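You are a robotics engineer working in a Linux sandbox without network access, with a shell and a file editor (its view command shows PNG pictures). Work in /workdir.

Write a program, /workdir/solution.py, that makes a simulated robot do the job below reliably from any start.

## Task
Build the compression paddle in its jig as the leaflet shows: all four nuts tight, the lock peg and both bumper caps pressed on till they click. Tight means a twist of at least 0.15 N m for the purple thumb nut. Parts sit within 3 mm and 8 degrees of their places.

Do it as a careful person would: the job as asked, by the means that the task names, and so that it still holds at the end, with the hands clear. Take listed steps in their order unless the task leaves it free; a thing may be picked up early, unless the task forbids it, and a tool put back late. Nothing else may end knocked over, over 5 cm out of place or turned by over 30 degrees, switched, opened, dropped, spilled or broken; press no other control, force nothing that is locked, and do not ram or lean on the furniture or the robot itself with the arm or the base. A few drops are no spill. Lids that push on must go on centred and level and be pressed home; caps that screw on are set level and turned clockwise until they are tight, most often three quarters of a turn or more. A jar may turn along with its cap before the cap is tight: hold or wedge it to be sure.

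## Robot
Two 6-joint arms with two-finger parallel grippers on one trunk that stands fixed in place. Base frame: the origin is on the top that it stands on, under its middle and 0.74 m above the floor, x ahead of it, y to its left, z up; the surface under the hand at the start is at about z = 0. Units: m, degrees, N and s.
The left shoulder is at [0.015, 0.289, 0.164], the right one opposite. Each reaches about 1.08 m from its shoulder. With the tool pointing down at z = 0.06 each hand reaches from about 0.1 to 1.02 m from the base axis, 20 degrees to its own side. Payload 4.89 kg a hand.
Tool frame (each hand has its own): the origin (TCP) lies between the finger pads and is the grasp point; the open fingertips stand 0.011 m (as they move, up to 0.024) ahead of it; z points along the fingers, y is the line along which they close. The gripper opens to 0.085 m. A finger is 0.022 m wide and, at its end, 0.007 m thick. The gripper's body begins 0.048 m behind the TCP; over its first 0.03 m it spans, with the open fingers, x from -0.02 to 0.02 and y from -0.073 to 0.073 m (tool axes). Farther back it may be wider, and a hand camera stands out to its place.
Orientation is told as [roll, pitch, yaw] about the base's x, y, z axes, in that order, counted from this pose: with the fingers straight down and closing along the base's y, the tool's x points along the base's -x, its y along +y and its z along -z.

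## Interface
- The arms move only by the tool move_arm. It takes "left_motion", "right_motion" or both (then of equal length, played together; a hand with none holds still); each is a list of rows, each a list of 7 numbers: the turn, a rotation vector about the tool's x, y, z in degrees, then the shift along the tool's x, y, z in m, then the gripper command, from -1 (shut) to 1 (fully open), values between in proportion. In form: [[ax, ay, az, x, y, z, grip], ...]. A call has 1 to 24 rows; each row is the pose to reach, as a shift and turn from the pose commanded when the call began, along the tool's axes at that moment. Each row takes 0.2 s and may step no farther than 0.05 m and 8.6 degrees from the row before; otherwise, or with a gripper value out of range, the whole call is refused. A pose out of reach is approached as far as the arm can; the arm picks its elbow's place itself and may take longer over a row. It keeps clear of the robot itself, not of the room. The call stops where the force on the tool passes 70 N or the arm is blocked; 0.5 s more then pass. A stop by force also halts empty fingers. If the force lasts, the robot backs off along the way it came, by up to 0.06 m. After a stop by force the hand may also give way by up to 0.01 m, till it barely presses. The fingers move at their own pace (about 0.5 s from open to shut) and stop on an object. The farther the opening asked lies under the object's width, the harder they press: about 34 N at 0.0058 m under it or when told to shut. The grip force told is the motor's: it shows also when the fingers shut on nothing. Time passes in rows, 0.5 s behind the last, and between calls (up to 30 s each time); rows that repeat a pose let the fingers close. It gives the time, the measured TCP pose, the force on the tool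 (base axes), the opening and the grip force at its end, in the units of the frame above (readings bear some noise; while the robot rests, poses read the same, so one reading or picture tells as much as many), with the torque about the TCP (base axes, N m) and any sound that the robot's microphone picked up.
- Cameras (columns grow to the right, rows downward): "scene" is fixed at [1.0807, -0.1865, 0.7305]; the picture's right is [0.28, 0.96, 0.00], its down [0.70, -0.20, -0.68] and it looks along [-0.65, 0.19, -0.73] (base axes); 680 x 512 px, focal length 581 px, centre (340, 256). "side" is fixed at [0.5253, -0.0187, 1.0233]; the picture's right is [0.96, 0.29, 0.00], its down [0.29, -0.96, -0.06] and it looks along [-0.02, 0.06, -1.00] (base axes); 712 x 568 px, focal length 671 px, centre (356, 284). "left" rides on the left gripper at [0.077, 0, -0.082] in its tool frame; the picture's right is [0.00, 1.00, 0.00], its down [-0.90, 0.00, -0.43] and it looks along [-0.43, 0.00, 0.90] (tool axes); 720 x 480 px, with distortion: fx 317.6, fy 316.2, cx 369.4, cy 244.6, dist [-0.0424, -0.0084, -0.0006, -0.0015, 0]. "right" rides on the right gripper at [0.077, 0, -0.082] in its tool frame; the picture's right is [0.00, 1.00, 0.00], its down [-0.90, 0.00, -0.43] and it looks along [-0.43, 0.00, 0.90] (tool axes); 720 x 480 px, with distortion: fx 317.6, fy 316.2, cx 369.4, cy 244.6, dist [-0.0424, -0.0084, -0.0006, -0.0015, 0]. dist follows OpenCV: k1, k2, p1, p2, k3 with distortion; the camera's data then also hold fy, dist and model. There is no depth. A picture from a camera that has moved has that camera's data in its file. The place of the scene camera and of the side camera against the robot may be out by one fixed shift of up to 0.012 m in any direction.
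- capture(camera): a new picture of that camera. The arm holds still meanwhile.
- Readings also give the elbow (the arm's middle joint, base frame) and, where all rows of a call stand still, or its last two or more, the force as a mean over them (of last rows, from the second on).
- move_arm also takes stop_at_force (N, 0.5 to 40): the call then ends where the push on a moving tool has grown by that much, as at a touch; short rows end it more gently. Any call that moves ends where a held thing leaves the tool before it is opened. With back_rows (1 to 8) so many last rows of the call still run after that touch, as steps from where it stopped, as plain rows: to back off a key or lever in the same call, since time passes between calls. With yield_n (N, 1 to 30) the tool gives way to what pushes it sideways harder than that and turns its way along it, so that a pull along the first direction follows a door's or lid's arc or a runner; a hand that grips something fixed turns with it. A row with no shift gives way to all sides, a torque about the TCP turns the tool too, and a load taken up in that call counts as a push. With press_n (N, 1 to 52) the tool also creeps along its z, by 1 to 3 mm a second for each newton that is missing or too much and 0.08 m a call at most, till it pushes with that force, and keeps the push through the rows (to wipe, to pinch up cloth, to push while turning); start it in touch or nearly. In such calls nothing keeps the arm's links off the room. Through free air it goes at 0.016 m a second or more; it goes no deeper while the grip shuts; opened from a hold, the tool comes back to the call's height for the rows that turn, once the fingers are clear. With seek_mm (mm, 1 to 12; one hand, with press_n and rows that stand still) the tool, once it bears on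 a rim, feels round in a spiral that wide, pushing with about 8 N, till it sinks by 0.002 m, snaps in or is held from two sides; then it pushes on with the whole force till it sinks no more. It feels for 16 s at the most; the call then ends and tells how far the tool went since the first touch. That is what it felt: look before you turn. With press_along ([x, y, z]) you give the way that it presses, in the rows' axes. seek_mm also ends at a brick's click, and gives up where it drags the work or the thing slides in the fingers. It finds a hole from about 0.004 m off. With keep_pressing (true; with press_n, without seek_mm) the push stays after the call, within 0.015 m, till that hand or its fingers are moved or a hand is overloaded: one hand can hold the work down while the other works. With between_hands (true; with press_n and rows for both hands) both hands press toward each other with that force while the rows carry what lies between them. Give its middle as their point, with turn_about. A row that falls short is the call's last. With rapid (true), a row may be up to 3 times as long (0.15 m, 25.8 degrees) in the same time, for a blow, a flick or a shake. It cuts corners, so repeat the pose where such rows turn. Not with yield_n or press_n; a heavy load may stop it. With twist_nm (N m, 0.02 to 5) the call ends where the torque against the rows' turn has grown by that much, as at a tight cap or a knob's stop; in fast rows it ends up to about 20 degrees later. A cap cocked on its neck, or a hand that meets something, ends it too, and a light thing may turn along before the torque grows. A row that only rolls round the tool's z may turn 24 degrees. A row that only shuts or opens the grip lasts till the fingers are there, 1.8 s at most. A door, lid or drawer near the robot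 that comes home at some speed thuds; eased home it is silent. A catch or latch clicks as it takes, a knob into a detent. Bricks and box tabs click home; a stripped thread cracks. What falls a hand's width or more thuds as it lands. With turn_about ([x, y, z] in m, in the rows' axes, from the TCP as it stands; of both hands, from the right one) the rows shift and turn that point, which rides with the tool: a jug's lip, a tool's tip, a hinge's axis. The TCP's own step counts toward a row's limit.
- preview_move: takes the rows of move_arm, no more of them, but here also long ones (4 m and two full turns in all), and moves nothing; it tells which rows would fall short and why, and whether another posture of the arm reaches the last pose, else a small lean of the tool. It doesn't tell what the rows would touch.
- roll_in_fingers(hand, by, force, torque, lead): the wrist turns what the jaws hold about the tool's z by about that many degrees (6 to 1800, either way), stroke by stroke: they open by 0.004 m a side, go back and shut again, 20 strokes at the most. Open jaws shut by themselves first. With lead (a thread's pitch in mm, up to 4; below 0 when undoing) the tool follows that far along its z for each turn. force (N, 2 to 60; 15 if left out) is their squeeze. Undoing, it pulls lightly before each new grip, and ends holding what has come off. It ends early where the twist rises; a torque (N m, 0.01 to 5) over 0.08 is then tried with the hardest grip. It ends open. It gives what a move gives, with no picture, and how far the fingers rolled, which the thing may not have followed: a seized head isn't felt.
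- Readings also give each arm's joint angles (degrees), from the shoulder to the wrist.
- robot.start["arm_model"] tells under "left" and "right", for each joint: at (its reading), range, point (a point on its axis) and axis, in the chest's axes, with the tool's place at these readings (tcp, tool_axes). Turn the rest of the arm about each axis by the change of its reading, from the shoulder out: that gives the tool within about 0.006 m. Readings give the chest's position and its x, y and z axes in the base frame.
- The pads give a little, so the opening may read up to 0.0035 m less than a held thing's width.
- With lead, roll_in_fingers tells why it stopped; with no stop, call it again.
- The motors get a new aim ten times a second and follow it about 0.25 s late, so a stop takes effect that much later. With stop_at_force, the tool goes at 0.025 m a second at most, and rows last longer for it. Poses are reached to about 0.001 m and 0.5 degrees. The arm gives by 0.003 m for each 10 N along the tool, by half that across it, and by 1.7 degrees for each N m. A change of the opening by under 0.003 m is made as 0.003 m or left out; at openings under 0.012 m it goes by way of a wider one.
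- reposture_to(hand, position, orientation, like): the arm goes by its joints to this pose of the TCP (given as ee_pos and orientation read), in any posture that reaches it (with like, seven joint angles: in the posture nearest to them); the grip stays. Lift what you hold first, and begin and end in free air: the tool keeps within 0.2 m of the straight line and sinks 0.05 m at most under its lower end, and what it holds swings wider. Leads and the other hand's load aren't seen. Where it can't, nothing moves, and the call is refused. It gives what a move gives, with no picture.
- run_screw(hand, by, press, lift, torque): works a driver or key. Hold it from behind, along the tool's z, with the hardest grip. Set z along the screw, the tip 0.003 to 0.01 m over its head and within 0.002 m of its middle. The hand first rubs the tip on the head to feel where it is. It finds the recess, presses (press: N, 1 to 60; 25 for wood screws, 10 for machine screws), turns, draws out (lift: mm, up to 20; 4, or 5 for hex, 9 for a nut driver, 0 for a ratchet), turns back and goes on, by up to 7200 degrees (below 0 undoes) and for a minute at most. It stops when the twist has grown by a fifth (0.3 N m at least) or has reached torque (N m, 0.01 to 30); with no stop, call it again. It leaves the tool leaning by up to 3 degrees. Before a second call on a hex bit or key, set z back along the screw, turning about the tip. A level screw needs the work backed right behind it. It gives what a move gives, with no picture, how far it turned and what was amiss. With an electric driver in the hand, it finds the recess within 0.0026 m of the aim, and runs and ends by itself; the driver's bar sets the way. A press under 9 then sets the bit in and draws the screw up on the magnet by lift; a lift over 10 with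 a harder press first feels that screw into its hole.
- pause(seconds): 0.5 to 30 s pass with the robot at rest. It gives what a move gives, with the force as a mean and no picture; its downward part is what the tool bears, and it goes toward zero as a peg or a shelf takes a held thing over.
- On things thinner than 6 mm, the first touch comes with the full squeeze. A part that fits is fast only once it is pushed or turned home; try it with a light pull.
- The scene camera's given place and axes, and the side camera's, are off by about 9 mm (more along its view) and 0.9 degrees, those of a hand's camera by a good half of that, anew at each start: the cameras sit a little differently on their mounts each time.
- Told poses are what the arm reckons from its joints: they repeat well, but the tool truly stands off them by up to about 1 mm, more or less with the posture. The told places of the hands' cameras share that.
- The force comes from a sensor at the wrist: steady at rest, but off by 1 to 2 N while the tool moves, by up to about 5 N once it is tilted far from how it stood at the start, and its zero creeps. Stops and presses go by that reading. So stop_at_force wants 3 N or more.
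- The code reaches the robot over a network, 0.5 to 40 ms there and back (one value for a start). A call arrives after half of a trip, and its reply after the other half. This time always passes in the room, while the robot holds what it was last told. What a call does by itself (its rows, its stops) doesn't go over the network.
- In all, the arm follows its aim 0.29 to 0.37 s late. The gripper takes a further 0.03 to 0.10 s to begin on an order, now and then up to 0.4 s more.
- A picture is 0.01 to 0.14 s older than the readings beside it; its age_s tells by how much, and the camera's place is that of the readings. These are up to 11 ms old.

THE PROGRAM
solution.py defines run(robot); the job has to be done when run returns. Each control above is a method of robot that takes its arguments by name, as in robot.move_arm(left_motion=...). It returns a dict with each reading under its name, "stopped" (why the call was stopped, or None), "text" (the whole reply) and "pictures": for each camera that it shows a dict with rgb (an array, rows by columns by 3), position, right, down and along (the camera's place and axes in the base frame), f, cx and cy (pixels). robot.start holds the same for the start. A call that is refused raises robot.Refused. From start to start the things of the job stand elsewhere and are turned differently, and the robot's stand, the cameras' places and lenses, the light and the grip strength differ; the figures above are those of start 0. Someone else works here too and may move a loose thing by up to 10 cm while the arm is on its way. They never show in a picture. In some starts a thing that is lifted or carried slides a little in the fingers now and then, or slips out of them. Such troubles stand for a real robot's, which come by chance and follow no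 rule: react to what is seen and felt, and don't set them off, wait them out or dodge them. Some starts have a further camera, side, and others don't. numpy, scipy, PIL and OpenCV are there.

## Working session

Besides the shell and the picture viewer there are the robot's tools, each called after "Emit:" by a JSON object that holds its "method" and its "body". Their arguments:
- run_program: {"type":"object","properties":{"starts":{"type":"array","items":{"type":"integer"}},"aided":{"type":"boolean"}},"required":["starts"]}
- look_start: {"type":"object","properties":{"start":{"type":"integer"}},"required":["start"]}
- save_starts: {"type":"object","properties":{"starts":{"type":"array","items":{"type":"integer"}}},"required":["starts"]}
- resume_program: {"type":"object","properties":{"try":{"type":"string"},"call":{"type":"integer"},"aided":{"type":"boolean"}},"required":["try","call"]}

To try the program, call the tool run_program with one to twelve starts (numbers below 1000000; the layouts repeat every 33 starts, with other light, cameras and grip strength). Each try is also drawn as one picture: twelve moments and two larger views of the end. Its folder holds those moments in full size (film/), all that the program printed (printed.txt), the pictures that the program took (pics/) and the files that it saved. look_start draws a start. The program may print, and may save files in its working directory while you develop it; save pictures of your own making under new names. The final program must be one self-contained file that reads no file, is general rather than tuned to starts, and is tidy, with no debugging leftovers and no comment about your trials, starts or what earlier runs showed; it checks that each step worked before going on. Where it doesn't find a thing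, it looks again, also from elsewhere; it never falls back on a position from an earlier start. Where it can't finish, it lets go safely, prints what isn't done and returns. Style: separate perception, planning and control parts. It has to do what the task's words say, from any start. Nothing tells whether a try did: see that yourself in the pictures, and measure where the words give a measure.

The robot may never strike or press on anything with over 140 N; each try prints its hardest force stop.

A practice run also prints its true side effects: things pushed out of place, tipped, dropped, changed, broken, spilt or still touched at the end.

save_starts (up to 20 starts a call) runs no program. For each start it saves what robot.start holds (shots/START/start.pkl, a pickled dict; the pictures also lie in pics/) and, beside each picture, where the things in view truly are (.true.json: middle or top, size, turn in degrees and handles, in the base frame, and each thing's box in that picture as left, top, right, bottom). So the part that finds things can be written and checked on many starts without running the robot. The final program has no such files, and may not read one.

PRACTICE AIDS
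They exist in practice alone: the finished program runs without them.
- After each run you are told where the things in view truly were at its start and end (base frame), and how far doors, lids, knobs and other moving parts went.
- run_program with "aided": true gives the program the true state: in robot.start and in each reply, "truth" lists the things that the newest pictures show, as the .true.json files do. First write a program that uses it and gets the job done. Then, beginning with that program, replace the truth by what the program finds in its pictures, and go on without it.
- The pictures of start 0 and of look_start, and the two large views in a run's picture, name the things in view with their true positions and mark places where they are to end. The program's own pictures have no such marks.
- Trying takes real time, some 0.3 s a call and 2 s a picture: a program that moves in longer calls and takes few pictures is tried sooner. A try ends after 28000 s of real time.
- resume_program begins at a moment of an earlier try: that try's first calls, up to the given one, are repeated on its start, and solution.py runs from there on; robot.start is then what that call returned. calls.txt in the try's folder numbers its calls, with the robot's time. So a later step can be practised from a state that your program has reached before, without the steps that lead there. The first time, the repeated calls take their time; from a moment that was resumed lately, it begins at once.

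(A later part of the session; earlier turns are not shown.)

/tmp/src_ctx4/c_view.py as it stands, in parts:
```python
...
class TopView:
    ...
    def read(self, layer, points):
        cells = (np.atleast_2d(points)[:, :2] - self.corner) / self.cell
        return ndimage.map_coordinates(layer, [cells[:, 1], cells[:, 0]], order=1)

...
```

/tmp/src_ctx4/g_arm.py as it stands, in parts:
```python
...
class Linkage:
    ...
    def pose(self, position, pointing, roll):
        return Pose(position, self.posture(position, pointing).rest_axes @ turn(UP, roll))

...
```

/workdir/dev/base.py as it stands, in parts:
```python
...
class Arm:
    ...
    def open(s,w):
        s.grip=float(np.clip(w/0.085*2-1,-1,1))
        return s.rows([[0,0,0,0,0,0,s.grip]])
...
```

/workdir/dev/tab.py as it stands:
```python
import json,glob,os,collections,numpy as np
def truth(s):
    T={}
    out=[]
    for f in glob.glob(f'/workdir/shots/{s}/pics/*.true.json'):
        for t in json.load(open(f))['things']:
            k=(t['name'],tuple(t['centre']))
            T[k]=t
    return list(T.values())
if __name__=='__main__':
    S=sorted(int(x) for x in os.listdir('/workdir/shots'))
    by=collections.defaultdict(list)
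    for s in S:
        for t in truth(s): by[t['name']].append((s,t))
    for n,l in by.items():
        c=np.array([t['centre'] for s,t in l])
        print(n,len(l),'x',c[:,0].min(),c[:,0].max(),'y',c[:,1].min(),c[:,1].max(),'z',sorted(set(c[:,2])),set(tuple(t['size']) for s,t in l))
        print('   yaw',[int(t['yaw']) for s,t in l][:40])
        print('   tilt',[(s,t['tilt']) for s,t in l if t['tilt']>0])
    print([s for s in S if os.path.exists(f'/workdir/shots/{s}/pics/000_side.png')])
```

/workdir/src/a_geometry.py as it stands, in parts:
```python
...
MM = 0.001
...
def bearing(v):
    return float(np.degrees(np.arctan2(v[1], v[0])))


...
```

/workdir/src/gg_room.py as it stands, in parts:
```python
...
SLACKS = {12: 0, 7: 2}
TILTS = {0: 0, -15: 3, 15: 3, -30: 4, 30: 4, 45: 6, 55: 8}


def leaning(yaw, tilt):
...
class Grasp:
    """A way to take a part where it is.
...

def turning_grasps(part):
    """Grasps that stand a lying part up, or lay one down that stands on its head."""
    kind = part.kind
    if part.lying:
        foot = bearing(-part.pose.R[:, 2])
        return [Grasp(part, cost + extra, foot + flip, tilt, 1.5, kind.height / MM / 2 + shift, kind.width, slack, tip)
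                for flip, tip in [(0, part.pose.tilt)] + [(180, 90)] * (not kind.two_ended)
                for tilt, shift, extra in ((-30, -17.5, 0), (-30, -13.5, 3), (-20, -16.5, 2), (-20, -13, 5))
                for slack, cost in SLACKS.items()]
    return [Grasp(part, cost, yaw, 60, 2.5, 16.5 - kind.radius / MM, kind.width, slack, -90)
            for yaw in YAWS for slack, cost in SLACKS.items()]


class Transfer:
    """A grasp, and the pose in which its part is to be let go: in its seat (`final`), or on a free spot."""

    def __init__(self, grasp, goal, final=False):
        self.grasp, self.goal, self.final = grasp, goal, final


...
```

```bash
cd /workdir; cat src/b_shapes.py src/bb_colour.py; cat dev/lib.py; cat dev/e11.py
```

```text
# ---------------------------------------------------------------------------
# Shapes: solids with sampled edges, to be matched against pictures
# ---------------------------------------------------------------------------
class Edges:
    """Points on edges, with the edge's direction, the two faces that meet there, and the way out of face A."""
    FIELDS = ("point", "along", "face_a", "face_b", "out")

    def __init__(self, point, along, face_a, face_b, out):
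        self.point = np.atleast_2d(np.asarray(point, float))
        self.along, self.face_a, self.face_b, self.out = (
            np.broadcast_to(v, self.point.shape) for v in (along, face_a, face_b, out))

    @staticmethod
    def join(items):
        return Edges(*(np.concatenate([getattr(e, f) for e in items]) for f in Edges.FIELDS))

    def __getitem__(self, chosen):
        return Edges(*(getattr(self, f)[chosen] for f in Edges.FIELDS))


def spaced(length, spacing):
    count = max(2, int(length / spacing + 0.37))
    return (np.arange(count) + 0.5) / count


def straight_edge(a, b, face_a, face_b, spacing, trim):
    a, b = np.asarray(a, float), np.asarray(b, float)
    length = np.linalg.norm(b - a)
    trim = min(trim, 0.3 * length)
    s = trim + spaced(length - 2 * trim, spacing) * (length - 2 * trim)
    return Edges(a + np.outer(s, unit(b - a)), unit(b - a), face_a, face_b, face_b)


def round_edge(x, y, z, radius, face_z, spacing, bore=False):
    angle = 2 * np.pi * spaced(2 * np.pi * radius, spacing)
    radial = np.c_[np.cos(angle), np.sin(angle), 0 * angle]
    side = -radial if bore else radial
    return Edges(radial * radius + [x, y, z], np.cross(UP, radial), UP * face_z, side, side)


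def slab_span(origin, direction, low, high):
    with np.errstate(divide="ignore", invalid="ignore"):
        a, b = (low - origin) / direction, (high - origin) / direction
    return np.minimum(a, b), np.maximum(a, b)


class Box:
    """Sizes in mm. `edges` is "top" (round the top face), "skyline" (those of them on the outline), "all" or "none"."""

    def __init__(self, x, y, z, edges="all", spacing=2.0, trim=1.0):
        self.low, self.high = (np.array(v, float) * MM for v in zip(sorted(x), sorted(y), sorted(z)))
        self.mode, self.spacing, self.trim = edges, spacing * MM, trim * MM

    def edges(self, eye):
        if self.mode == "none":
            return []
        (x0, y0, z0), (x1, y1, z1) = self.low, self.high
        corners = [(x0, y0), (x1, y0), (x1, y1), (x0, y1)]
        sides = [-Y_AXIS, X_AXIS, Y_AXIS, -X_AXIS]
        found = []
        for i, (a, b) in enumerate(zip(corners, corners[1:] + corners[:1])):
            if self.mode != "skyline" or sides[i] @ (eye - (*a, z1)) < 0:
                found.append(straight_edge((*a, z1), (*b, z1), UP, sides[i], self.spacing, self.trim))
            if self.mode == "all":
                found.append(straight_edge((*a, z0), (*b, z0), sides[i], -UP, self.spacing, self.trim))
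                for one, two in ((sides[i], sides[i - 1]), (sides[i - 1], sides[i])):
                    if one @ (eye - (*a, z0)) > 0 >= two @ (eye - (*a, z0)):
                        found.append(straight_edge((*a, z0), (*a, z1), one, two, self.spacing, self.trim))
        return found

    def blocks(self, start, direction, margin):
        near, far = slab_span(start, direction, self.low - margin, self.high + margin)
        return np.maximum(np.nanmax(near, axis=1), 0) < np.minimum(np.nanmin(far, axis=1), 1)

    def corners(self):
        return np.array(list(product(*zip(self.low, self.high))))

    def skin(self, spacing):
        counts = np.ceil((self.high - self.low) / spacing).astype(int) + 1
        points = np.array(list(product(*map(np.linspace, self.low, self.high, counts))))
        return points[np.any((points == self.low) | (points == self.high), axis=1)]


class Cylinder:
    """Upright in its part's frame; sizes in mm. `edges` is "top", "sides", "all" or "none"."""

    def __init__(self, x, y, radius, z, edges="all", spacing=1.0, open_top=False):
        self.centre, self.radius, self.z = np.array([x, y]) * MM, radius * MM, np.array(z) * MM
        self.mode, self.spacing, self.ends = edges, spacing * MM, self.z[:1] if open_top else self.z

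    def edges(self, eye):
        found = []
        for z, outward in zip(self.z, SIDES):
            if self.mode == "all" or self.mode == "top" and outward > 0:
                rim = round_edge(*self.centre, z, self.radius, outward, self.spacing)
                faces_eye = self.mode == "top" or outward * (eye[2] - z) > 0.1 * np.linalg.norm(eye)
                found.append(rim if faces_eye else Edges(rim.point, rim.along, rim.face_b, rim.face_a, rim.face_a))
        offset = eye[:2] - self.centre
        reach = np.linalg.norm(offset)
        if self.mode in ("sides", "all") and reach > 1.5 * self.radius:
            for sign in (-1, 1):
                radial = heading(bearing(offset) + sign * np.degrees(np.arccos(self.radius / reach)))
                base = np.r_[self.centre, 0] + radial * self.radius
                line = straight_edge(base + UP * self.z[0], base + UP * self.z[1], unit(np.r_[offset, 0]), radial,
                                     self.spacing, 0.5 * MM)
                found.append(Edges(line.point, line.along, line.face_a, -line.face_a, radial))
        return found

    def blocks(self, start, direction, margin):
        o, d = start[:, :2] - self.centre, direction[:, :2]
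        a = np.maximum((d * d).sum(1), 1e-12)
        b = (o * d).sum(1)
        square = b * b - a * ((o * o).sum(1) - (self.radius + margin) ** 2)
        root = np.sqrt(np.maximum(square, 0))
        near, far = slab_span(start[:, 2], direction[:, 2], self.z[0] - margin, self.z[1] + margin)
        near, far = np.maximum(near, (-b - root) / a), np.minimum(far, (-b + root) / a)
        return (square > 0) & (np.maximum(near, 0) < np.minimum(far, 1))

    def corners(self):
        return np.concatenate([round_edge(*self.centre, z, self.radius, 1, self.radius / 4).point for z in self.z])

    def skin(self, spacing):
        heights = np.linspace(*self.z, int(np.ceil((self.z[1] - self.z[0]) / spacing)) + 1)
        rings = [(z, self.radius) for z in heights] + list(product(self.ends, np.arange(0, self.radius, spacing)))
        return np.concatenate([round_edge(*self.centre, z, radius, 1, spacing).point for z, radius in rings])


class Rim:
    """A circle on an upward face: the mouth of a bore, or the outer edge of a ring. Sizes in mm."""

    def __init__(self, x, y, radius, z, bore=True, spacing=1.0):
        self.circle = round_edge(x * MM, y * MM, z * MM, radius * MM, 1, spacing * MM, bore)

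    def edges(self, eye):
        return [self.circle]


def turned_surface(profile, spacing=1.0):
    """Points, normals and areas on the surface whose profile runs through these radii and heights (mm)."""
    rows = []
    for a, b in zip(np.array(profile[:-1], float), np.array(profile[1:], float)):
        length, (outward, upward) = np.linalg.norm(b - a), unit(b - a)
        shares = spaced(length, spacing)
        for radius, z in a + np.outer(shares, b - a):
            radial = round_edge(0, 0, 0, 1, 1, spacing / radius).point
            area = 2 * np.pi * radius * length / (len(radial) * len(shares)) * MM ** 2
            rows.append(padded(np.c_[(radial * radius + UP * z) * MM, radial * upward - UP * outward], area))
    return np.split(np.concatenate(rows), [3, 6], axis=1)


class Shape:
    """A thing's solids and rims, each with the name of its colour."""

    def __init__(self, *pieces, spacing=4.0):
        self.pieces, self.spacing = pieces, spacing * MM
        self.solids = [piece for _, piece in pieces if not isinstance(piece, Rim)]

    @cached_property
    def skin(self):
        return np.concatenate([solid.skin(self.spacing) for solid in self.solids])

    @cached_property
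    def corners(self):
        return np.concatenate([solid.corners() for solid in self.solids])

    @cached_property
    def bounds(self):
        """The low and the high corners of the boxes round the solids."""
        corners = [solid.corners() for solid in self.solids]
        return np.array([c.min(0) for c in corners]), np.array([c.max(0) for c in corners])

    def hides(self, points, eye, margin=0.0, skip=None):
        hidden = np.zeros(len(points), bool)
        for solid in self.solids:
            if solid is not skip:
                hidden |= solid.blocks(points, eye - points, margin)
        return hidden

    def visible_edges(self, eye):
        """The edges seen from `eye` (in the part's frame), and the colour on the face A side of each point."""
        found, colours = [Edges(np.zeros((0, 3)), UP, UP, UP, UP)], []
        for colour, solid in self.pieces:
            items = solid.edges(eye)
            if not items:
                continue
            edges = Edges.join(items)
            sight = unit(eye - edges.point)
            edges = edges[(edges.face_a * sight).sum(1) > 0.08]
            if colour != "clear":
                start = edges.point + 0.8 * MM * unit(eye - edges.point)
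                edges = edges[~self.hides(start, eye, 0.2 * MM, skip=solid)]
            found.append(edges)
            colours += [colour] * len(edges.point)
        return Edges.join(found), np.array(colours)


# ---------------------------------------------------------------------------
# Perception: colours, balanced on the green table top
# ---------------------------------------------------------------------------
TABLE_RGB = np.array([125.0, 152.0, 138.0])
LUMA = np.array([0.299, 0.587, 0.114])
HUES = {  # middle hue, half width, least saturation
    "orange": (22, 11, 0.50),
    "red": (358, 12, 0.52),
    "yellow": (49, 12, 0.48),
    "teal": (176, 14, 0.42),
    "purple": (312, 36, 0.19),
    "blue": (216, 15, 0.33),
}


def ramp(value, zero, one):
    return np.clip((value - zero) / (one - zero), 0, 1)


def table_gain(pictures):
    """The factors for red, green and blue that give the table its standard colour."""
    pixels = np.concatenate([rgb[::6, ::6].reshape(-1, 3) for rgb in pictures]).astype(float)
    red, green, blue = pixels.T
    chosen = (green > 1.08 * red) & (green > blue) & (red > 0.62 * green) & (green > 50)
    return TABLE_RGB / np.median(pixels[chosen], axis=0) if chosen.sum() > 100 else np.ones(3)


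def membership(colour, rgb):
    """How much, from 0 to 1, each pixel has the named colour."""
    hsv = cv2.cvtColor(np.ascontiguousarray(rgb, np.float32).reshape(1, -1, 3), cv2.COLOR_RGB2HSV)
    hue, saturation, value = np.moveaxis(hsv.reshape(rgb.shape), -1, 0)
    if colour in HUES:
        middle, width, least = HUES[colour]
        return (ramp(np.abs(wrap(hue - middle)), width + 4, width - 2) * ramp(saturation, least - 0.08, least + 0.06)
                * ramp(value, 12, 24))
    green = ramp((rgb[..., 1] - 0.5 * (rgb[..., 0] + rgb[..., 2])) / (value + 10), 0.05, 0.10)
    if colour == "table":
        return green * ramp(saturation, 0.42, 0.32) * ramp(value, 35, 55)
    neutral = ramp(saturation, 0.34, 0.22) * (1 - green)
    if colour == "dark":
        return neutral * ramp(value, 135, 105)
    return neutral * ramp(value, 35, 60)


def edge_belief(colour, inner, outer):
    """How much the colours on both sides of a step look like the end of a face of this colour."""
    fall = (inner - outer) @ LUMA
    if colour == "clear":
        return ramp(fall, 0, 6)
    if colour == "steel":
        return np.maximum(membership("grey", inner), ramp(fall, -2, -10))
    inside = membership(colour, inner)
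    if colour == "dark":
        return inside * ramp(fall, -5, -25)
    if colour == "grey":
        return inside * np.maximum(ramp(fall, -2, 12), 0.4 * ramp(np.abs(fall), 4, 20))
    return inside * np.maximum(1 - membership("grey" if colour == "paper" else colour, outer), 0.35 * ramp(fall, 3, 12))
import glob,pickle,sys
PIXEL_ORIGIN=0.0
for f in sorted(glob.glob('/workdir/src/*.py')):
    exec(compile(open(f).read(),f,'exec'))
sys.path.insert(0,'/workdir/dev')
from mont import mont
np.set_printoptions(precision=2,suppress=True,linewidth=200)
def cam_tool(pic):
    R=np.c_[pic['right'],pic['down'],pic['along']]; U,_,V=np.linalg.svd(R)
    return Pose(pic['position'],U@V)@nominal_mount().inverse()
def draw(view,items,box=None,k=4,gain=1.2,ms=None,pad=15):
    pts=[]
    for shape,pose in items:
        e,_=shape.visible_edges(pose.local(view.camera.p)); pts.append(view.project(pose.at(e.point)))
    pts=np.concatenate(pts)
    H,W=view.raw.shape[:2]
    if box is None:
        lo=np.clip(pts.min(0)-pad,0,[W-9,H-9]).astype(int); hi=np.clip(pts.max(0)+pad,lo+8,[W,H]).astype(int)
    else: lo,hi=np.array(box[:2]),np.array(box[2:])
    if k>20: k=k/max(hi-lo)
    im=np.clip(view.rgb[lo[1]:hi[1],lo[0]:hi[0],::-1]*gain,0,255).astype(np.uint8)
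    im=cv2.resize(im,None,fx=k,fy=k,interpolation=cv2.INTER_CUBIC)
    for p in pts: cv2.circle(im,tuple(np.round(((p-lo+0.5)*k-0.5)*16).astype(int).tolist()),14,(0,255,0),-1,cv2.LINE_AA,4)
    if ms is not None:
        for p in ms.pixels: cv2.circle(im,tuple(np.round(((p-lo+0.5)*k-0.5)*16).astype(int).tolist()),14,(0,0,255),-1,cv2.LINE_AA,4)
    return im
def load(folder,name,lens):
    d=pickle.load(open(f'/workdir/runs/{folder}/{name}.pkl','rb')); v=View(d[0],Pose(d[1],d[2]),d[3],lens); v.truth=d[4] if len(d)>4 else None; return v
def quick_balance(views):
    px=np.concatenate([v.raw[::6,::6].reshape(-1,3) for v in views]).astype(float)
    g=(px[:,1]>1.1*px[:,0])&(px[:,1]>1.02*px[:,2])&(px[:,0]>0.65*px[:,1])&(px[:,1]>50)
    views[0].lens.gain=TABLE_RGB/np.median(px[g],0)
def things(views):
    T={}
    for v in views:
        for t in v.truth or []: T.setdefault((t['name'],round(t['centre'][0]*100/2),round(t['centre'][1]*100/2)),t)
    return list(T.values())
class Run:
    def __init__(s,f):
        s.f='/workdir/runs/'+f; s.S=pickle.load(open(s.f+'/shots.pkl','rb')); s.lens=Lens(); s.lens.mount=Pose(*s.S[-1]['mount']); s.lens.gain=s.S[-1]['gain']
    def __getitem__(s,n):
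        d=s.S[n]; pic=dict(d['pic']); pic['rgb']=np.ascontiguousarray(cv2.imread(s.f+'/v%03d.png'%n)[...,::-1]); v=View(pic,Pose(d['p'],d['R']),d['opening'],s.lens); v.truth=d['truth']; v.who=d['who']; v.n=n; return v
    def bench(s,name):
        d=pickle.load(open(s.f+'/state_%s.pkl'%name.replace(' ','_'),'rb')); K={k.name:k for k in list(PARTS)+[JIG]}; B=Bench(); B.leaflet=Pose(*d['leaflet']); B.table=d['table']; B.trays=[Pose(*t) for t in d['trays']]; B.clutter=d['clutter']
        B.loose=[Part(K[k],Pose(p,R),q) for k,p,R,q in d['loose']]; B.built={n:Part(K[k],Pose(p,R)) for n,(k,p,R) in d['built'].items()}; return B
def show(view,items=(),box=None,k=1.0,gain=1.1,text=None,matches=None,pad=20):
    pts=[np.zeros((0,2))]
    for shape,pose in items:
        e,_=edges_in_sight(view,shape,pose,0,()); pts.append(view.project(pose.at(e.point)))
    pts=np.concatenate(pts); H,W=view.raw.shape[:2]
    if box=='auto': lo=np.clip(pts.min(0)-pad,0,[W-9,H-9]).astype(int); hi=np.clip(pts.max(0)+pad,lo+8,[W,H]).astype(int)
    elif box is None: lo,hi=np.array([0,0]),np.array([W,H])
    else: lo,hi=np.array(box[:2]),np.array(box[2:])
    if k>20: k=k/max(hi-lo)
    im=np.clip((view.raw[lo[1]:hi[1],lo[0]:hi[0]]*view.lens.gain)[...,::-1]*gain,0,255).astype(np.uint8)
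    im=cv2.resize(im,None,fx=k,fy=k,interpolation=cv2.INTER_CUBIC if k>=1 else cv2.INTER_AREA)
    for P,c in ((pts,(0,255,0)),(matches.pixels if matches else [],(0,0,255))):
        for p in P: cv2.circle(im,tuple(np.round(((p-lo+0.5)*k-0.5)*16).astype(int).tolist()),12,c,-1,cv2.LINE_AA,4)
    if text: cv2.putText(im,str(text),(3,14),0,.5,(0,255,255))
    return im

VAR=[(-30,-13.5,7),(-30,-17.5,3),(-30,-15.5,7),(-30,-11.5,7),(-30,-13.5,3),(-20,-13.0,7),(-30,-17.5,7),(-30,-13.5,7)]
def true_peg(job):
    t=[t for t in STATE['truth'] if 'peg' in t['name']]
    return t[0] if t else None
def _run(robot):
    job=Job(robot); job.prepare(); step=[s for s in STEPS if s.kind is PEG][0]; hand=job.hand; B=job.bench
    for st in STEPS[:2]: B.built[st.name]=Part(st.kind,st.seat(B))
    t=[t for s in SHOTS for t in s['truth'] if 'peg' in t['name']][0]; at=np.array(t['centre'])
    log('survey peg',[vs(p) for p in B.loose if p.kind is PEG],'true',at)
    n=0
    for i in range(11):
        try:
            if n>=len(VAR): break
            tilt,shift,under=VAR[n]
            B.loose=[p for p in B.loose if p.kind is not PEG]
            first=job.look_at(at); t=true_peg(job); at=np.array(t['centre'])
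            if i%2==0: job.look_at(at,across=first.tool)
            top=TopView([first],at,.05,1.5*MM); f=top.search(PEG_LYING,2*MM,1)
            log('true',t['centre'],t['yaw'],t['tilt'],'found',f)
            if not f or t['tilt']<60: continue
            seen=Part(PEG,resting(PEG,f[0][1],B.floor(at),f[0][2],90)); B.loose.append(seen)
            pl=job.planner(seen); tr=None
            gs=[Grasp(seen,cost,bearing(-seen.pose.R[:,2]),tilt,1.5,15+shift,PEG.width,slack,90) for slack,cost in SLACKS.items()]
            for g in pl.usable(gs):
                spots=list(islice(pl.room.free_spots(at,.035),12)); tr=None
                for spot in spots:
                    for spin in sorted(YAWS,key=lambda y:abs(wrap(y))):
                        turned=Part(PEG,Pose(R=turn(UP,spin)@turn(g.tool.R[:,1],90)@seen.pose.R))
                        rested=Part(PEG,turned.pose.shifted(np.r_[spot-turned.centre[:2],B.floor(spot)-turned.bottom+max(0,shift+16)*MM]))
                        tool=rested.pose@g.held.inverse()
                        if pl.access(tool,g.width,g.opening)>3*MM and pl.room.route(g.tool.raised(HOVER),tool.raised(HOVER/2),g.width,Part(PEG,g.held)): tr=Transfer(g,rested.pose); break
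                    if tr: break
                if tr: break
            if tr is None:
                for g in islice(pl.usable([g for g in carrying_grasps(seen) if g.height<3]),6):
                    if tr:=pl.to_free_spot(g,step,seen.centre): break
                log('RELOCATE'); job.pick(tr.grasp); hand.look(); job.set_down(tr.goal); at=Part(PEG,tr.goal).centre; continue
            n+=1; log('TRIAL',VAR[n-1]); g=tr.grasp
            job.go(g.tool.raised(HOVER),g.opening); hand.look(); hand.follow(g.tool,pace=.005,stop_at_force=TOUCH); hand.set_grip(g.width-under*MM)
            log('closed w%.1f g%.0f'%(hand.opening*1000,hand.squeeze)); B.loose.remove(seen); job.grasp,job.load=g,Part(PEG,g.held)
            v=hand.look(); log('in tool',true_in_tool(v,PEG,g.held)); hand.follow(g.tool.raised(HOVER),pace=.015); log('lifted w%.1f g%.0f'%(hand.opening*1000,hand.squeeze))
            job.go((tr.goal@g.held.inverse()).raised(HOVER/2)); v=hand.look(); log('turned w%.1f g%.0f'%(hand.opening*1000,hand.squeeze),'in tool',true_in_tool(v,PEG,g.held))
            if n<len(VAR):
                job.go(g.tool.raised(HOVER/2)); hand.follow(g.tool.raised(.5*MM),pace=.005,stop_at_force=TOUCH); job.let_go()
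            else:
                job.set_down(tr.goal); at=Part(PEG,tr.goal).centre; first=job.look_at(at); job.look_at(at,across=first.tool); log('stood',true_peg(job))
        except Setback as e:
            log('SETBACK',e); job.load=None; hand.set_grip(.04); hand.follow(hand.aim.at_height(max(.11,hand.aim.p[2])))
            job.look_at(at,.17); t=true_peg(job); at=np.array(t['centre']) if t else at
```

```bash
cd /workdir; ls runs; sed -n 1,400p runs/014_start0/log.txt | cut -c1-220 | grep -v "refit" | tail -130
```

```text
003_start0
004_start0
005_start0
006_start0
007_start0
008_start0
009_start0
010_start0
011_start1
011_start13
011_start18
011_start5
012_start0
012_start1
012_start5
013_start0
013_start1
013_start4
013_start5
014_start0
014_start1
014_start5
014_start7
015_start1
015_start5
015_start7
016_start0
017_start0
018_start0
019_start21
019_start7
019_start9
 825.4   look 65 fetch/pick
 825.4   in hand: d [0. 0. 0.] ang 0.1 share 0.53 n63 TRUE in tool [0.2 0.2 0.2] tilt 0
 827.4  held w24.0 g33
 831.6   look 66 insert
 831.6   in hand: d [-0.1 -0.   0.2] ang 0.2 share 0.69 n83 TRUE in tool [-0.8 -0.1  0.2] tilt 1
 833.1    guarded arrive off [ 0.7  0.1 -0.1]
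 834.5    ~ left [457.  -22.8  83.1] F [-1.3 -1.   0.4] M [ 12. -16.   3.] w24.0 g33 stopped in row 4 (left hand): TOUCH
 834.5   lowered, off goal [ 0.4 -0.   3.4] F [-1.3 -1.   0.4]
 883.1    ~ left [457.  -22.4  80.8] F [-1.2 -0.1 -0.4] M [  4. -15.  -1.] w35.5 g0 fingers rolled: 720.0 strokes: 6
 932.0    ~ left [456.5 -22.4  78.2] F [-1.2 -0.3 -0.9] M [  7. -14.   1.] w36.0 g0 fingers rolled: 720.0 strokes: 6
 980.6    ~ left [457.  -22.3  77.1] F [-1.3 -0.4 -0.5] M [  8. -17.  -2.] w36.0 g0 fingers rolled: 720.0 strokes: 6
 992.2    ~ left [456.9 -22.5  77.2] F [-0.7 -0.4 -0.5] M [ 6. -8. -3.] w35.5 g0 fingers rolled: 9.0 strokes: 2 stopped: the twist at the wrist rose to the torque asked for
 995.7   look 67 confirm/look_at
 998.8   look 68 confirm/look_at
 998.8 STEP yellow pin loose 5 call 231
1002.2   look 69 fetch/close_in/look_at
1003.9   look 70 fetch/close_in
1003.9   sharpen d [ 0.3 -0.5 -1. ]
1003.9  pick yellow pin [ 679.2 -129.3   15. ] t0 q0.85 | true-est [0.8 0.3] z1.0 tilt 0 yaw315 tilt0 h14.0 s0.0 open24 tip0 roll13
1008.8    guarded arrive off [-0.1 -0.4  0.4]
1009.8   look 71 fetch/pick
1009.8   in hand: d [-1.2 -0.1  2.1] ang 3.5 share 0.65 n31 TRUE in tool [-0.1 -0.4 -0.5] tilt 0
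1011.5  held w12.1 g21
1016.3   look 72 insert
1016.3   in hand: d [-0.6 -0.1  0.6] ang 0.5 share 0.94 n45 TRUE in tool [ 1.9  0.5 -3.4] tilt 0
1017.8    guarded arrive off [ 0.2 -0.1 -0.1]
1020.2    ~ left [356.7   8.4  64.6] F [-1.4 -0.2  0.7] M [  6. -18.   0.] w12.1 g20 stopped in row 10 (left hand): TOUCH
1020.2   lowered, off goal [ 0.3 -0.5  2.6] F [-1.4 -0.2  0.7]
1024.1   look 73 confirm/look_at
1027.0   look 74 confirm/look_at
1027.0 STEP red pin loose 4 call 250
1029.6   look 75 fetch/close_in/look_at
1033.3   look 76 fetch/close_in
1033.3   sharpen d [ 1.4  1.2 -0.5]
1033.3  pick red pin [623.8  -3.8   5.5] t90 q0.79 | true-est [ 0.2 -0.2] z-1.5 tilt 90 yaw42 tilt-30 h1.5 s-5.5 open24 tip90 roll-77
1038.2    guarded arrive off [-0.2 -0.5  0.5]
1039.2   look 77 fetch/pick
1039.2   in hand: d [-0.4 -0.  -0.3] ang 0.1 share 0.75 n9 TRUE in tool [ 0.6 -0.1  2. ] tilt 90
1040.8  held w11.6 g22
1040.8  set_down at [542.5  23.3  24. ] tilt 180
1046.7    guarded arrive off [ 0.2  0.3 -0.3]
1048.2    ~ left [558.8  38.2  24.7] F [-1.3 -0.9 -1.6] M [-9. 13.  8.] w11.6 g22 stopped in row 5 (left hand): TOUCH
1048.2   lowered, off goal [0.2 0.2 3.7] F [-1.3 -0.9 -1.6]
1054.8   look 78 fetch/close_in/look_at
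1056.5   look 79 fetch/close_in
1056.5   sharpen d [ 2.1 -0.7 -3.6]
1056.5  pick red pin [543.9  23.2   8.4] t0 q0.76 | true-est [-0.9  0.8] z3.6 tilt 180 yaw345 tilt0 h14.0 s0.0 open24 tip0 roll-12
1061.4    guarded arrive off [ 0.2  0.1 -0.2]
1063.0   look 80 fetch/pick
1063.0   in hand: d [-1.1 -0.1  0. ] ang 2.2 share 0.43 n19 TRUE in tool [ 1.  -0.6 -3.7] tilt 180
1064.9  held w12.1 g34
1068.7   look 81 insert
1068.7   in hand: d [-0.3 -0.1  0.6] ang 0.4 share 0.93 n42 TRUE in tool [ 2.9  0.1 -3.8] tilt 179
1070.2    guarded arrive off [ 0.4 -0.7 -0.1]
1072.1    ~ left [323.6 -41.1  71.3] F [-0.8  0.4 -0.6] M [  7. -22.  -1.] w12.1 g34 stopped in row 7 (left hand): TOUCH
1072.1   lowered, off goal [ 0.7 -0.   9.3] F [-0.8  0.4 -0.6]
1074.2   look 82 insert
1074.2   in hand: d [-0.4 -0.1  0.7] ang 0.3 share 0.93 n42 TRUE in tool [ 2.3 -0.1 -4.1] tilt 180
1075.7    guarded arrive off [-0.6  0.3  0.3]
1077.6    ~ left [322.4 -41.2  72.2] F [-1.3 -0.4  0.2] M [  8. -19.  -1.] w12.1 g34 stopped in row 7 (left hand): TOUCH
1077.6   lowered, off goal [-0.4 -0.1 10.2] F [-1.3 -0.4  0.2]
1079.6   look 83 insert
1079.6   in hand: d [-0.4 -0.1  0.6] ang 0.4 share 0.93 n43 TRUE in tool [ 2.3 -0.2 -4.2] tilt 180
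1081.1    guarded arrive off [-0.5 -0.2 -0.6]
1083.0    ~ left [322.5 -41.2  72.2] F [-0.7 -0.3  0.2] M [  4. -13.  -1.] w12.1 g34 stopped in row 7 (left hand): TOUCH
1083.0   lowered, off goal [-0.3 -0.1 10.2] F [-0.7 -0.3  0.2]
1084.0 PRINT red pin: the part does not go in
1084.0  set_down at [242.5 -24.7   0. ] tilt 0
1090.1    guarded arrive off [ 0.2 -0.1  0. ]
1091.9    guarded arrive off [ 0.  -0.3 -0.6]
1091.9   lowered, off goal [ 0.  -0.3 -0.6] F [-0.8 -0.2  0. ]
1097.9   look 84 fetch/close_in/look_at
1100.2   look 85 fetch/close_in
1100.2   sharpen d [ 0.9  1.5 -3.1]
1100.2  pick red pin [241.7 -23.7   8.9] t0 q0.73 | true-est [-0.7 -1.3] z3.1 tilt 180 yaw60 tilt0 h14.0 s0.0 open24 tip0 roll-111
1105.1    guarded arrive off [ 0.4 -0.2 -0.1]
1106.1   look 86 fetch/pick
1106.1   in hand: d [-1.5 -0.1  1. ] ang 2.6 share 0.85 n39 TRUE in tool [ 1.1 -0.4 -3.1] tilt 180
1107.9  held w12.1 g21
1110.6   look 87 insert
1110.6   in hand: d [-0.3 -0.   0.5] ang 0.2 share 0.79 n37 TRUE in tool [ 2.5 -0.3 -3.8] tilt 180
1112.1    guarded arrive off [-0.1  0.2 -0.5]
1114.7    guarded arrive off [ 0.3 -0.   0.2]
1114.7   lowered, off goal [ 0.3 -0.   0.2] F [-1.2  0.2  1.8]
1118.6   look 88 confirm/look_at
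1121.7   look 89 confirm/look_at
1121.7 STEP lock peg loose 3 call 312
1125.0   look 90 fetch/close_in/look_at
1128.8   look 91 fetch/close_in
1128.8   sharpen d [0. 0. 0.]
1128.8  pick lock peg [112.2 200.2  13. ] t90 q0.73 | true-est [ 0.8 -1.2] z-2.1 tilt 94 yaw312 tilt15 h9.5 s0.0 open42 tip0 roll6
1133.7    guarded arrive off [ 0.1 -0.1  0.3]
1135.3   look 92 fetch/pick
1135.3   in hand: d [-0. -0.  0.] ang 0.0 share 0.00 n0 TRUE in tool [-1.7  0.   2.2] tilt 94
1137.0  held w29.9 g32
1137.0  set_down at [135.3 121.3  12.9] tilt 90
1140.2    guarded arrive off [0.  0.4 0.3]
1141.9    ~ left [148.3 129.7  39.3] F [-0.9 -0.5 -0.3] M [ 6. -8. -6.] w29.9 g32 stopped in row 6 (left hand): TOUCH
1141.9   lowered, off goal [-0.3  0.7  3.5] F [-0.9 -0.5 -0.3]
1146.2   look 93 fetch/close_in/look_at
1150.2   look 94 fetch/close_in
1150.2   sharpen d [0. 0. 0.]
1150.2  pick lock peg [143.5 132.8  13. ] t90 q0.75 | true-est [1.5 1.2] z-3.1 tilt 94 yaw-138 tilt-30 h1.5 s-2.5 open30 tip90 roll123
1155.2    guarded arrive off [ 0.5 -0.4  0. ]
1157.2   look 95 fetch/pick
1157.2   in hand: d [ 0. -0.  0.] ang 0.0 share 0.00 n0 TRUE in tool [ 3.1 -0.4  1.6] tilt 94
1158.9  held w17.7 g34
1158.9  set_down at [146.5 131.3   4. ] tilt 0
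1165.0    guarded arrive off [-0.1 -0.2  0.2]
1166.8    guarded arrive off [ 0.3 -0.3  1.8]
1166.8   lowered, off goal [ 0.3 -0.3  1.8] F [-0.8 -1.4  4.2]
1173.7   look 96 fetch/close_in/look_at
1175.4   look 97 fetch/close_in
1175.4   sharpen d [-0.2 -0.   0.4]
1175.4  pick lock peg [146.6 130.2  19.4] t0 q0.99 | true-est [ 0.4 -0.2] z-0.4 tilt 0 yaw15 tilt0 h5.0 s0.0 open30 tip0 roll-62
1180.3    guarded arrive off [ 0.4  0.4 -0.1]
1182.0   look 98 fetch/pick
1182.0   in hand: d [ 1.  -0.1 -0.5] ang 0.1 share 1.00 n52 TRUE in tool [ 0.2 -0.6  0.3] tilt 0
1183.8  held w18.0 g34
1186.5   look 99 insert
1186.5   in hand: d [ 0.3 -0.  -0.3] ang 0.1 share 0.96 n50 TRUE in tool [-1.2  0.2  0.7] tilt 1
1187.9    guarded arrive off [-0.1 -0.2  0.2]
1189.6    ~ left [339.5 -17.2  74.5] F [-0.9 -0.2 -0.3] M [  4. -15.  -1.] w18.0 g33 stopped in row 5 (left hand): TOUCH
1189.6   lowered, off goal [ 0.1 -0.3  2.5] F [-0.9 -0.2 -0.3]
1195.6    guarded arrive off [ 0.3 -0.5 -0.1]
1197.2    ~ left [339.2 -17.2  99.1] F [-0.5 -0.6  0.2] M [13. -7. -1.] w0.0 g28 stopped in row 5 (left hand): TOUCH
1197.2   lowered, off goal [-0.2 -0.3  7.1] F [-0.5 -0.6  0.2]
1203.7    ~ left [340.  -17.1  92. ] F [-3.6  1.5 19.4] M [18.  1. -1.] w0.0 g28 heard: snap
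1207.0 PRINT lock peg: the arm did not get there
1207.0 PRINT not done: lock peg
```

```bash
cd /workdir; for r in 016_start0 017_start0 018_start0; do echo == $r; cut -c1-200 runs/$r/log.txt | grep -v "refit" | tail -42; done; cat dev/e10.py
```

```text
== 016_start0
1178.0    press 15 [ 417.  -141.6   87.2] F [-5.1 -1.3 14.2] False
1179.6    ~ left [ 416.7 -141.8   86.4] F [-5.9 -1.8 20.1] M [10.  5. -1.] w0.0 g24 heard: snap
1179.6    press 20 [ 416.7 -141.8   86.4] F [-5.9 -1.8 20.1] True
1183.7   look 7 confirm/look_at
1186.6   look 8 confirm/look_at
1186.6 True [('grey carrier b', [0.34, -0.016, 0.033], 0), ('clear spot cup', [0.423, -0.072, 0.033], 0), ('silver side ar', [0.36, -0.102, 0.048], 0), ('silver side ar', [0.427, -0.003, 0.048], 0), (
1186.6 STEP right cap loose 2 call 354
1190.0   look 9 fetch/close_in/look_at
1192.2   look 10 fetch/close_in
1192.2   sharpen d [-0.1 -0.1  0.2]
1192.2  pick cap [ 740.9 -227.4    7.2] t0 q0.93 | true-est [0.1 0.4] z-0.2 tilt 0 yaw90 tilt15 h3.0 s0.0 open29 tip0 roll-123
1197.3    guarded arrive off [-0.1 -0.1  0.5]
1198.3   look 11 fetch/pick
1198.3   in hand: d [-1.8 -0.   2.3] ang 2.2 share 0.65 n32 TRUE in tool [-0.9 -0.2  0.7] tilt 0
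1199.9  held w15.1 g21
1199.9  set_down at [ 614.5 -144.7    4. ] tilt 0
1204.0    guarded arrive off [-0.1  0.2  0.4]
1205.7    ~ left [ 614.4 -141.4   33.9] F [-0.2 -0.2 -0.2] M [ 6. -4.  2.] w15.1 g22 stopped in row 6 (left hand): TOUCH
1205.7   lowered, off goal [-0.1 -0.1  3.9] F [-0.2 -0.2 -0.2]
1211.6   look 12 fetch/close_in/look_at
1213.9   look 13 fetch/close_in
1213.9   sharpen d [ 0.6  0.3 -1.6]
1213.9  pick cap [ 614.8 -143.6    9.4] t0 q0.69 | true-est [ 0.2 -0.4] z1.6 tilt 0 yaw15 tilt0 h3.0 s0.0 open29 tip0 roll-51
1218.9    guarded arrive off [ 0.4  0.2 -0.4]
1220.9   look 14 fetch/pick
1220.9   in hand: d [-0.9 -0.   1.1] ang 0.7 share 0.84 n41 TRUE in tool [ 0.1  0.3 -1.8] tilt 0
1222.8  held w15.1 g22
1224.8   look 15 insert
1224.8   in hand: d [-0.9 -0.   1. ] ang 0.9 share 0.88 n43 TRUE in tool [ 1.4  0.1 -2.7] tilt 0
1226.9    guarded arrive off [ 0.4  0.3 -0.3]
1228.7    guarded arrive off [ 0.3  0.6 -0.4]
1228.7   lowered, off goal [ 0.3  0.6 -0.4] F [-0.6 -0.2 -0.4]
1235.0    guarded arrive off [-0.7 -0.  -0.1]
1237.0    guarded arrive off [ 0.8 -0.4  0.9]
1237.0   lowered, off goal [ 0.8 -0.4  0.9] F [-1.6 -0.6  2.4]
1238.6    press 10 [484.4 -42.1  88.4] F [-1.3  0.2 10.4] False
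1240.2    press 15 [485.3 -41.8  87.5] F [-0.9  1.3 13.5] False
1241.8    ~ left [485.4 -41.7  86.6] F [ 0.2  2.4 19.7] M [29.  0. -4.] w0.0 g24 heard: snap
1241.8    press 20 [485.4 -41.7  86.6] F [ 0.2  2.4 19.7] True
1245.8   look 16 confirm/look_at
1248.8   look 17 confirm/look_at
1248.8 True [('grey carrier b', [0.34, -0.016, 0.033], 0), ('clear spot cup', [0.423, -0.072, 0.033], 0), ('silver side ar', [0.36, -0.102, 0.048], 0), ('silver side ar', [0.427, -0.003, 0.048], 0), (
== 017_start0
1126.0    guarded arrive off [-0.7  0.1  0.4]
1127.8    ~ left [482.5 -41.9  81.7] F [-0.8 -0.2  0.8] M [ 6. -5. -1.] w0.0 g27 stopped in row 5 (left hand): TOUCH
1127.8   lowered, off goal [-0.4  0.2  2.7] F [-0.8 -0.2  0.8]
1129.4   look 0 _run_module_as_main/_run_code
1129.4 press 10 [482.9 -41.9  81.2] [-1.   0.4  9.2] [('grey carr', 0.034, 1), ('clear spo', 0.034, 1), ('silver si', 0.049, 1), ('silver si', 0.048, 1)]
1131.0   look 1 _run_module_as_main/_run_code
1131.0 press 15 [484.3 -41.5  80.2] [-0.7  4.5 15.4] [('grey carr', 0.036, 2), ('clear spo', 0.035, 2), ('silver si', 0.052, 2), ('silver si', 0.048, 2)]
1132.7   look 2 _run_module_as_main/_run_code
1132.7 press 20 [484.3 -41.5  79.9] [ 0.4  4.7 19.2] [('grey carr', 0.037, 3), ('clear spo', 0.035, 3), ('silver si', 0.053, 3), ('silver si', 0.048, 3)]
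1134.3   look 3 _run_module_as_main/_run_code
1134.3 press 25 [485.2 -40.9  78.7] [ 1.5  6.9 24.1] [('grey carr', 0.04, 5), ('clear spo', 0.036, 5), ('silver si', 0.057, 5), ('silver si', 0.047, 5)]
1135.9   look 4 _run_module_as_main/_run_code
1135.9 press 30 [485.3 -41.2  78.4] [ 0.1  5.5 30.5] [('grey carr', 0.042, 6), ('clear spo', 0.037, 6), ('silver si', 0.058, 6), ('silver si', 0.048, 6)]
1137.6   look 5 _run_module_as_main/_run_code
1137.6 press 35 [485.3 -41.2  78.4] [-0.9  6.5 35.1] [('grey carr', 0.042, 6), ('clear spo', 0.037, 6), ('silver si', 0.058, 6), ('silver si', 0.048, 6)]
1139.2   look 6 _run_module_as_main/_run_code
1139.2 press 40 [485.3 -41.2  78.3] [-1.9  7.3 39.6] [('grey carr', 0.042, 6), ('clear spo', 0.037, 6), ('silver si', 0.058, 6), ('silver si', 0.048, 6)]
1140.9   look 7 _run_module_as_main/_run_code
1140.9 press 45 [485.4 -41.3  78.3] [-3.   8.  44.4] [('grey carr', 0.042, 6), ('clear spo', 0.037, 6), ('silver si', 0.058, 6), ('silver si', 0.048, 6)]
1142.5   look 8 _run_module_as_main/_run_code
1142.5 press 50 [485.4 -41.4  78.2] [-4.2  9.  48.9] [('grey carr', 0.042, 6), ('clear spo', 0.037, 6), ('silver si', 0.058, 6), ('silver si', 0.048, 6)]
1144.7   look 9 _run_module_as_main/_run_code
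1144.7 [('grey carr', [0.339, -0.017, 0.033], 0), ('clear spo', [0.422, -0.073, 0.033], 0), ('silver si', [0.359, -0.103, 0.048], 0), ('silver si', [0.426, -0.004, 0.048], 0)]
== 018_start0
1122.8 inward [-97.6 -21.7  -0. ]
1127.0    guarded arrive off [-0.2 -0.4 -0.1]
1128.7    ~ left [483.  -42.4  81.8] F [-1.4 -0.9  0.8] M [ 13. -10.   0.] w0.0 g26 stopped in row 5 (left hand): TOUCH
1128.7   lowered, off goal [ 0.1 -0.3  2.8] F [-1.4 -0.9  0.8]
1130.3   look 0 _run_module_as_main/_run_code
1130.3 12 press 10 [483.1 -42.6  81.4] [-0.9  2.  10.7] [('grey carr', 0.034, 0)] [[0.387, -0.049, 0.018]]
1132.0   look 1 _run_module_as_main/_run_code
1132.0 12 press 15 [483.2 -42.7  81. ] [ 0.9  2.5 14.5] [('grey carr', 0.034, 1)] [[0.387, -0.049, 0.018]]
1133.6   look 2 _run_module_as_main/_run_code
1133.6 12 press 20 [483.8 -42.3  80.4] [ 3.4  2.4 18.6] [('grey carr', 0.037, 2)] [[0.387, -0.049, 0.018]]
1135.2   look 3 _run_module_as_main/_run_code
1135.2 12 press 25 [484.8 -42.2  79.4] [ 5.4  4.7 22.6] [('grey carr', 0.039, 4)] [[0.387, -0.049, 0.018]]
1136.9   look 4 _run_module_as_main/_run_code
1136.9 12 press 30 [484.3 -41.9  78.8] [ 5.7  6.6 29.1] [('grey carr', 0.04, 5)] [[0.387, -0.049, 0.018]]
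1143.1    guarded arrive off [ 0.2 -0.1  0.3]
1144.8    ~ left [483.2 -42.1  81.7] F [-1.  -0.8  0.9] M [13. -9. -1.] w0.0 g23 stopped in row 5 (left hand): TOUCH
1144.8   lowered, off goal [0.3 0.  2.7] F [-1.  -0.8  0.9]
1146.4   look 5 _run_module_as_main/_run_code
1146.4 20 press 10 [482.9 -42.5  81.5] [ 1.9  1.1 10.2] [('grey carr', 0.033, 0)] [[0.387, -0.049, 0.018]]
1148.1   look 6 _run_module_as_main/_run_code
1148.1 20 press 15 [482.8 -42.9  81.4] [ 1.4  2.5 14.5] [('grey carr', 0.034, 0)] [[0.387, -0.049, 0.018]]
1149.7   look 7 _run_module_as_main/_run_code
1149.7 20 press 20 [482.8 -42.9  81.1] [ 3.5  2.5 18.7] [('grey carr', 0.034, 1)] [[0.387, -0.049, 0.018]]
1151.3   look 8 _run_module_as_main/_run_code
1151.3 20 press 25 [483.  -42.6  80.4] [ 5.7  2.6 23.5] [('grey carr', 0.036, 2)] [[0.387, -0.049, 0.018]]
1153.0   look 9 _run_module_as_main/_run_code
1153.0 20 press 30 [483.  -42.7  80.2] [ 7.   4.6 28.7] [('grey carr', 0.036, 2)] [[0.387, -0.049, 0.018]]
1159.2    guarded arrive off [ 0.3 -0.3  0.2]
1160.9   lowered, off goal [ 0.2 -0.2  2.5] F [-1.9  0.5  4.4]
1162.5   look 10 _run_module_as_main/_run_code
1162.5 30 press 10 [483.  -42.6  81.4] [ 2.6  2.2 10.2] [('grey carr', 0.033, 0)] [[0.387, -0.049, 0.018]]
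1164.1   look 11 _run_module_as_main/_run_code
1164.1 30 press 15 [483.  -42.7  81.3] [ 4.   2.3 14.1] [('grey carr', 0.033, 0)] [[0.387, -0.049, 0.018]]
1165.7   look 12 _run_module_as_main/_run_code
1165.7 30 press 20 [483.  -43.2  81.3] [ 5.5  5.  20.6] [('grey carr', 0.034, 0)] [[0.387, -0.049, 0.018]]
1167.4   look 13 _run_module_as_main/_run_code
1167.4 30 press 25 [482.9 -43.2  81.3] [ 7.6  4.9 24.5] [('grey carr', 0.034, 0)] [[0.387, -0.049, 0.018]]
1169.0   look 14 _run_module_as_main/_run_code
1169.0 30 press 30 [482.8 -43.3  81.3] [ 9.6  7.1 28.6] [('grey carr', 0.034, 0)] [[0.387, -0.049, 0.018]]

def run(robot):
    job=restore(robot,'014_start0','lock peg'); hand=job.hand; B=job.bench
    step=STEPS[-1]; seat=step.seat(B); pl=job.planner()
    tools=[fingers_down(seat.p+UP*.05,y) for y in YAWS]; tool=tools[pl.best_of(tools,0,0)].at_height(.058+.024)
    inward=unit((B.jig.at([0,-.02,0])-seat.p)*(1,1,0)); log('inward',inward*100)
    job.go(tool.raised(.02),0.0)
    for ang in (12,20,30):
        hand.follow(tool.raised(.02)); hand.lower(tool.raised(-.003),.006); d=inward*np.sin(np.radians(ang))-UP*np.cos(np.radians(ang))
        for f in (10,15,20,25,30):
            hand.play([hand.aim]*5,press_n=f,press_along=(d@hand.aim.R).tolist()); hand.look()
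            log(ang,'press',f,hand.pose.p*1000,hand.force,[(t['name'][:9],t['centre'][2],t['tilt']) for t in STATE['truth'] if any(k in t['name'] for k in('block',))],[t['centre'] for t in STATE['truth'] if 'jig' in t['name']])
        hand.follow(hand.aim.raised(.03),pace=.005)
```

```bash
cd /workdir; python3 - <<'E'
import re
p='src/gg_room.py'; s=open(p).read()
old=s[s.index("def turning_grasps(part):"):s.index("class Transfer:")]
new='''def turning_grasps(part):
    """Grasps that stand a lying part up, or lay one down that stands on its head."""
    kind = part.kind
    if not part.lying:
        return [Grasp(part, cost, yaw, 60, 2.5, 16.5 - kind.radius / MM, kind.width, slack, -90)
                for yaw in YAWS for slack, cost in SLACKS.items()]
    foot = bearing(-part.pose.R[:, 2])
    return [Grasp(part, cost + extra, foot + flip, tilt, 1.5, kind.height / MM / 2 + shift, kind.width, slack,
                  min(part.pose.tilt, STEEPEST_TILT - tilt))
            for flip in ((0,) if kind.two_ended else (0, 180))
            for tilt, shift, extra in ((-30, -17.5, 0), (-30, -13.5, 3), (-20, -16.5, 2), (-20, -13, 5))
            for slack, cost in SLACKS.items()]


'''
s=s.replace(old,new)
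s=s.replace("TILTS = {0: 0, -15: 3, 15: 3, -30: 4, 30: 4, 45: 6, 55: 8}\n","TILTS = {0: 0, -15: 3, 15: 3, -30: 4, 30: 4, 45: 6, 55: 8}\nSTEEPEST_TILT = 70\n")
open(p,'w').write(s)
E
cd dev; (python3 t_plan.py 7 15 22 > /tmp/a.txt &  python3 t_plan.py 30 32 1 > /tmp/b.txt; wait); cat /tmp/a.txt /tmp/b.txt
```

```text
7 8s nut*[t15 h3 s0 tip0 b8 20/20] lock peg*[t0 h2 s0 tip0 b7 20/20] cap*[t-30 h3 s0 tip0 b6 20/20]
15 8s nut*[t-15 h3 s0 tip0 b8 20/20] nut*[t15 h3 s0 tip0 b8 20/20] lock peg*[t15 h2 s0 tip0 b6 20/20] cap*[t-15 h3 s0 tip0 b7 6/20] cap[t0 h3 s0 tip0 b10 2/3]
22 7s cup[t-15 h14 s0 tip0 b6 7/7] nut*[t15 h3 s0 tip0 b8 20/20] lock peg*[t0 h2 s0 tip0 b7 20/20] cap*[t-30 h3 s0 tip0 b6 20/20] cap*[t0 h3 s5 tip0 b6 3/20]
30 7s nut*[t15 h3 s0 tip0 b8 20/20] lock peg*[t0 h2 s0 tip0 b7 20/20]
32 11s nut*[t15 h3 s0 tip0 b8 8/20] lock peg*[t-15 h2 s0 tip0 b6 20/20] cap*[t45 h3 s0 tip0 b7 1/18] cap*[t0 h3 s5 tip0 b6 4/20]
1 14s cup[t-15 h14 s0 tip0 b6 16/7] lock peg[t0 h5 s0 tip0 b9 13/5] NOROUTE[True, True, False] cap*[t-15 h3 s0 tip0 b7 13/20] cap*[t-30 h3 s-5 tip0 b4 3/20]
```

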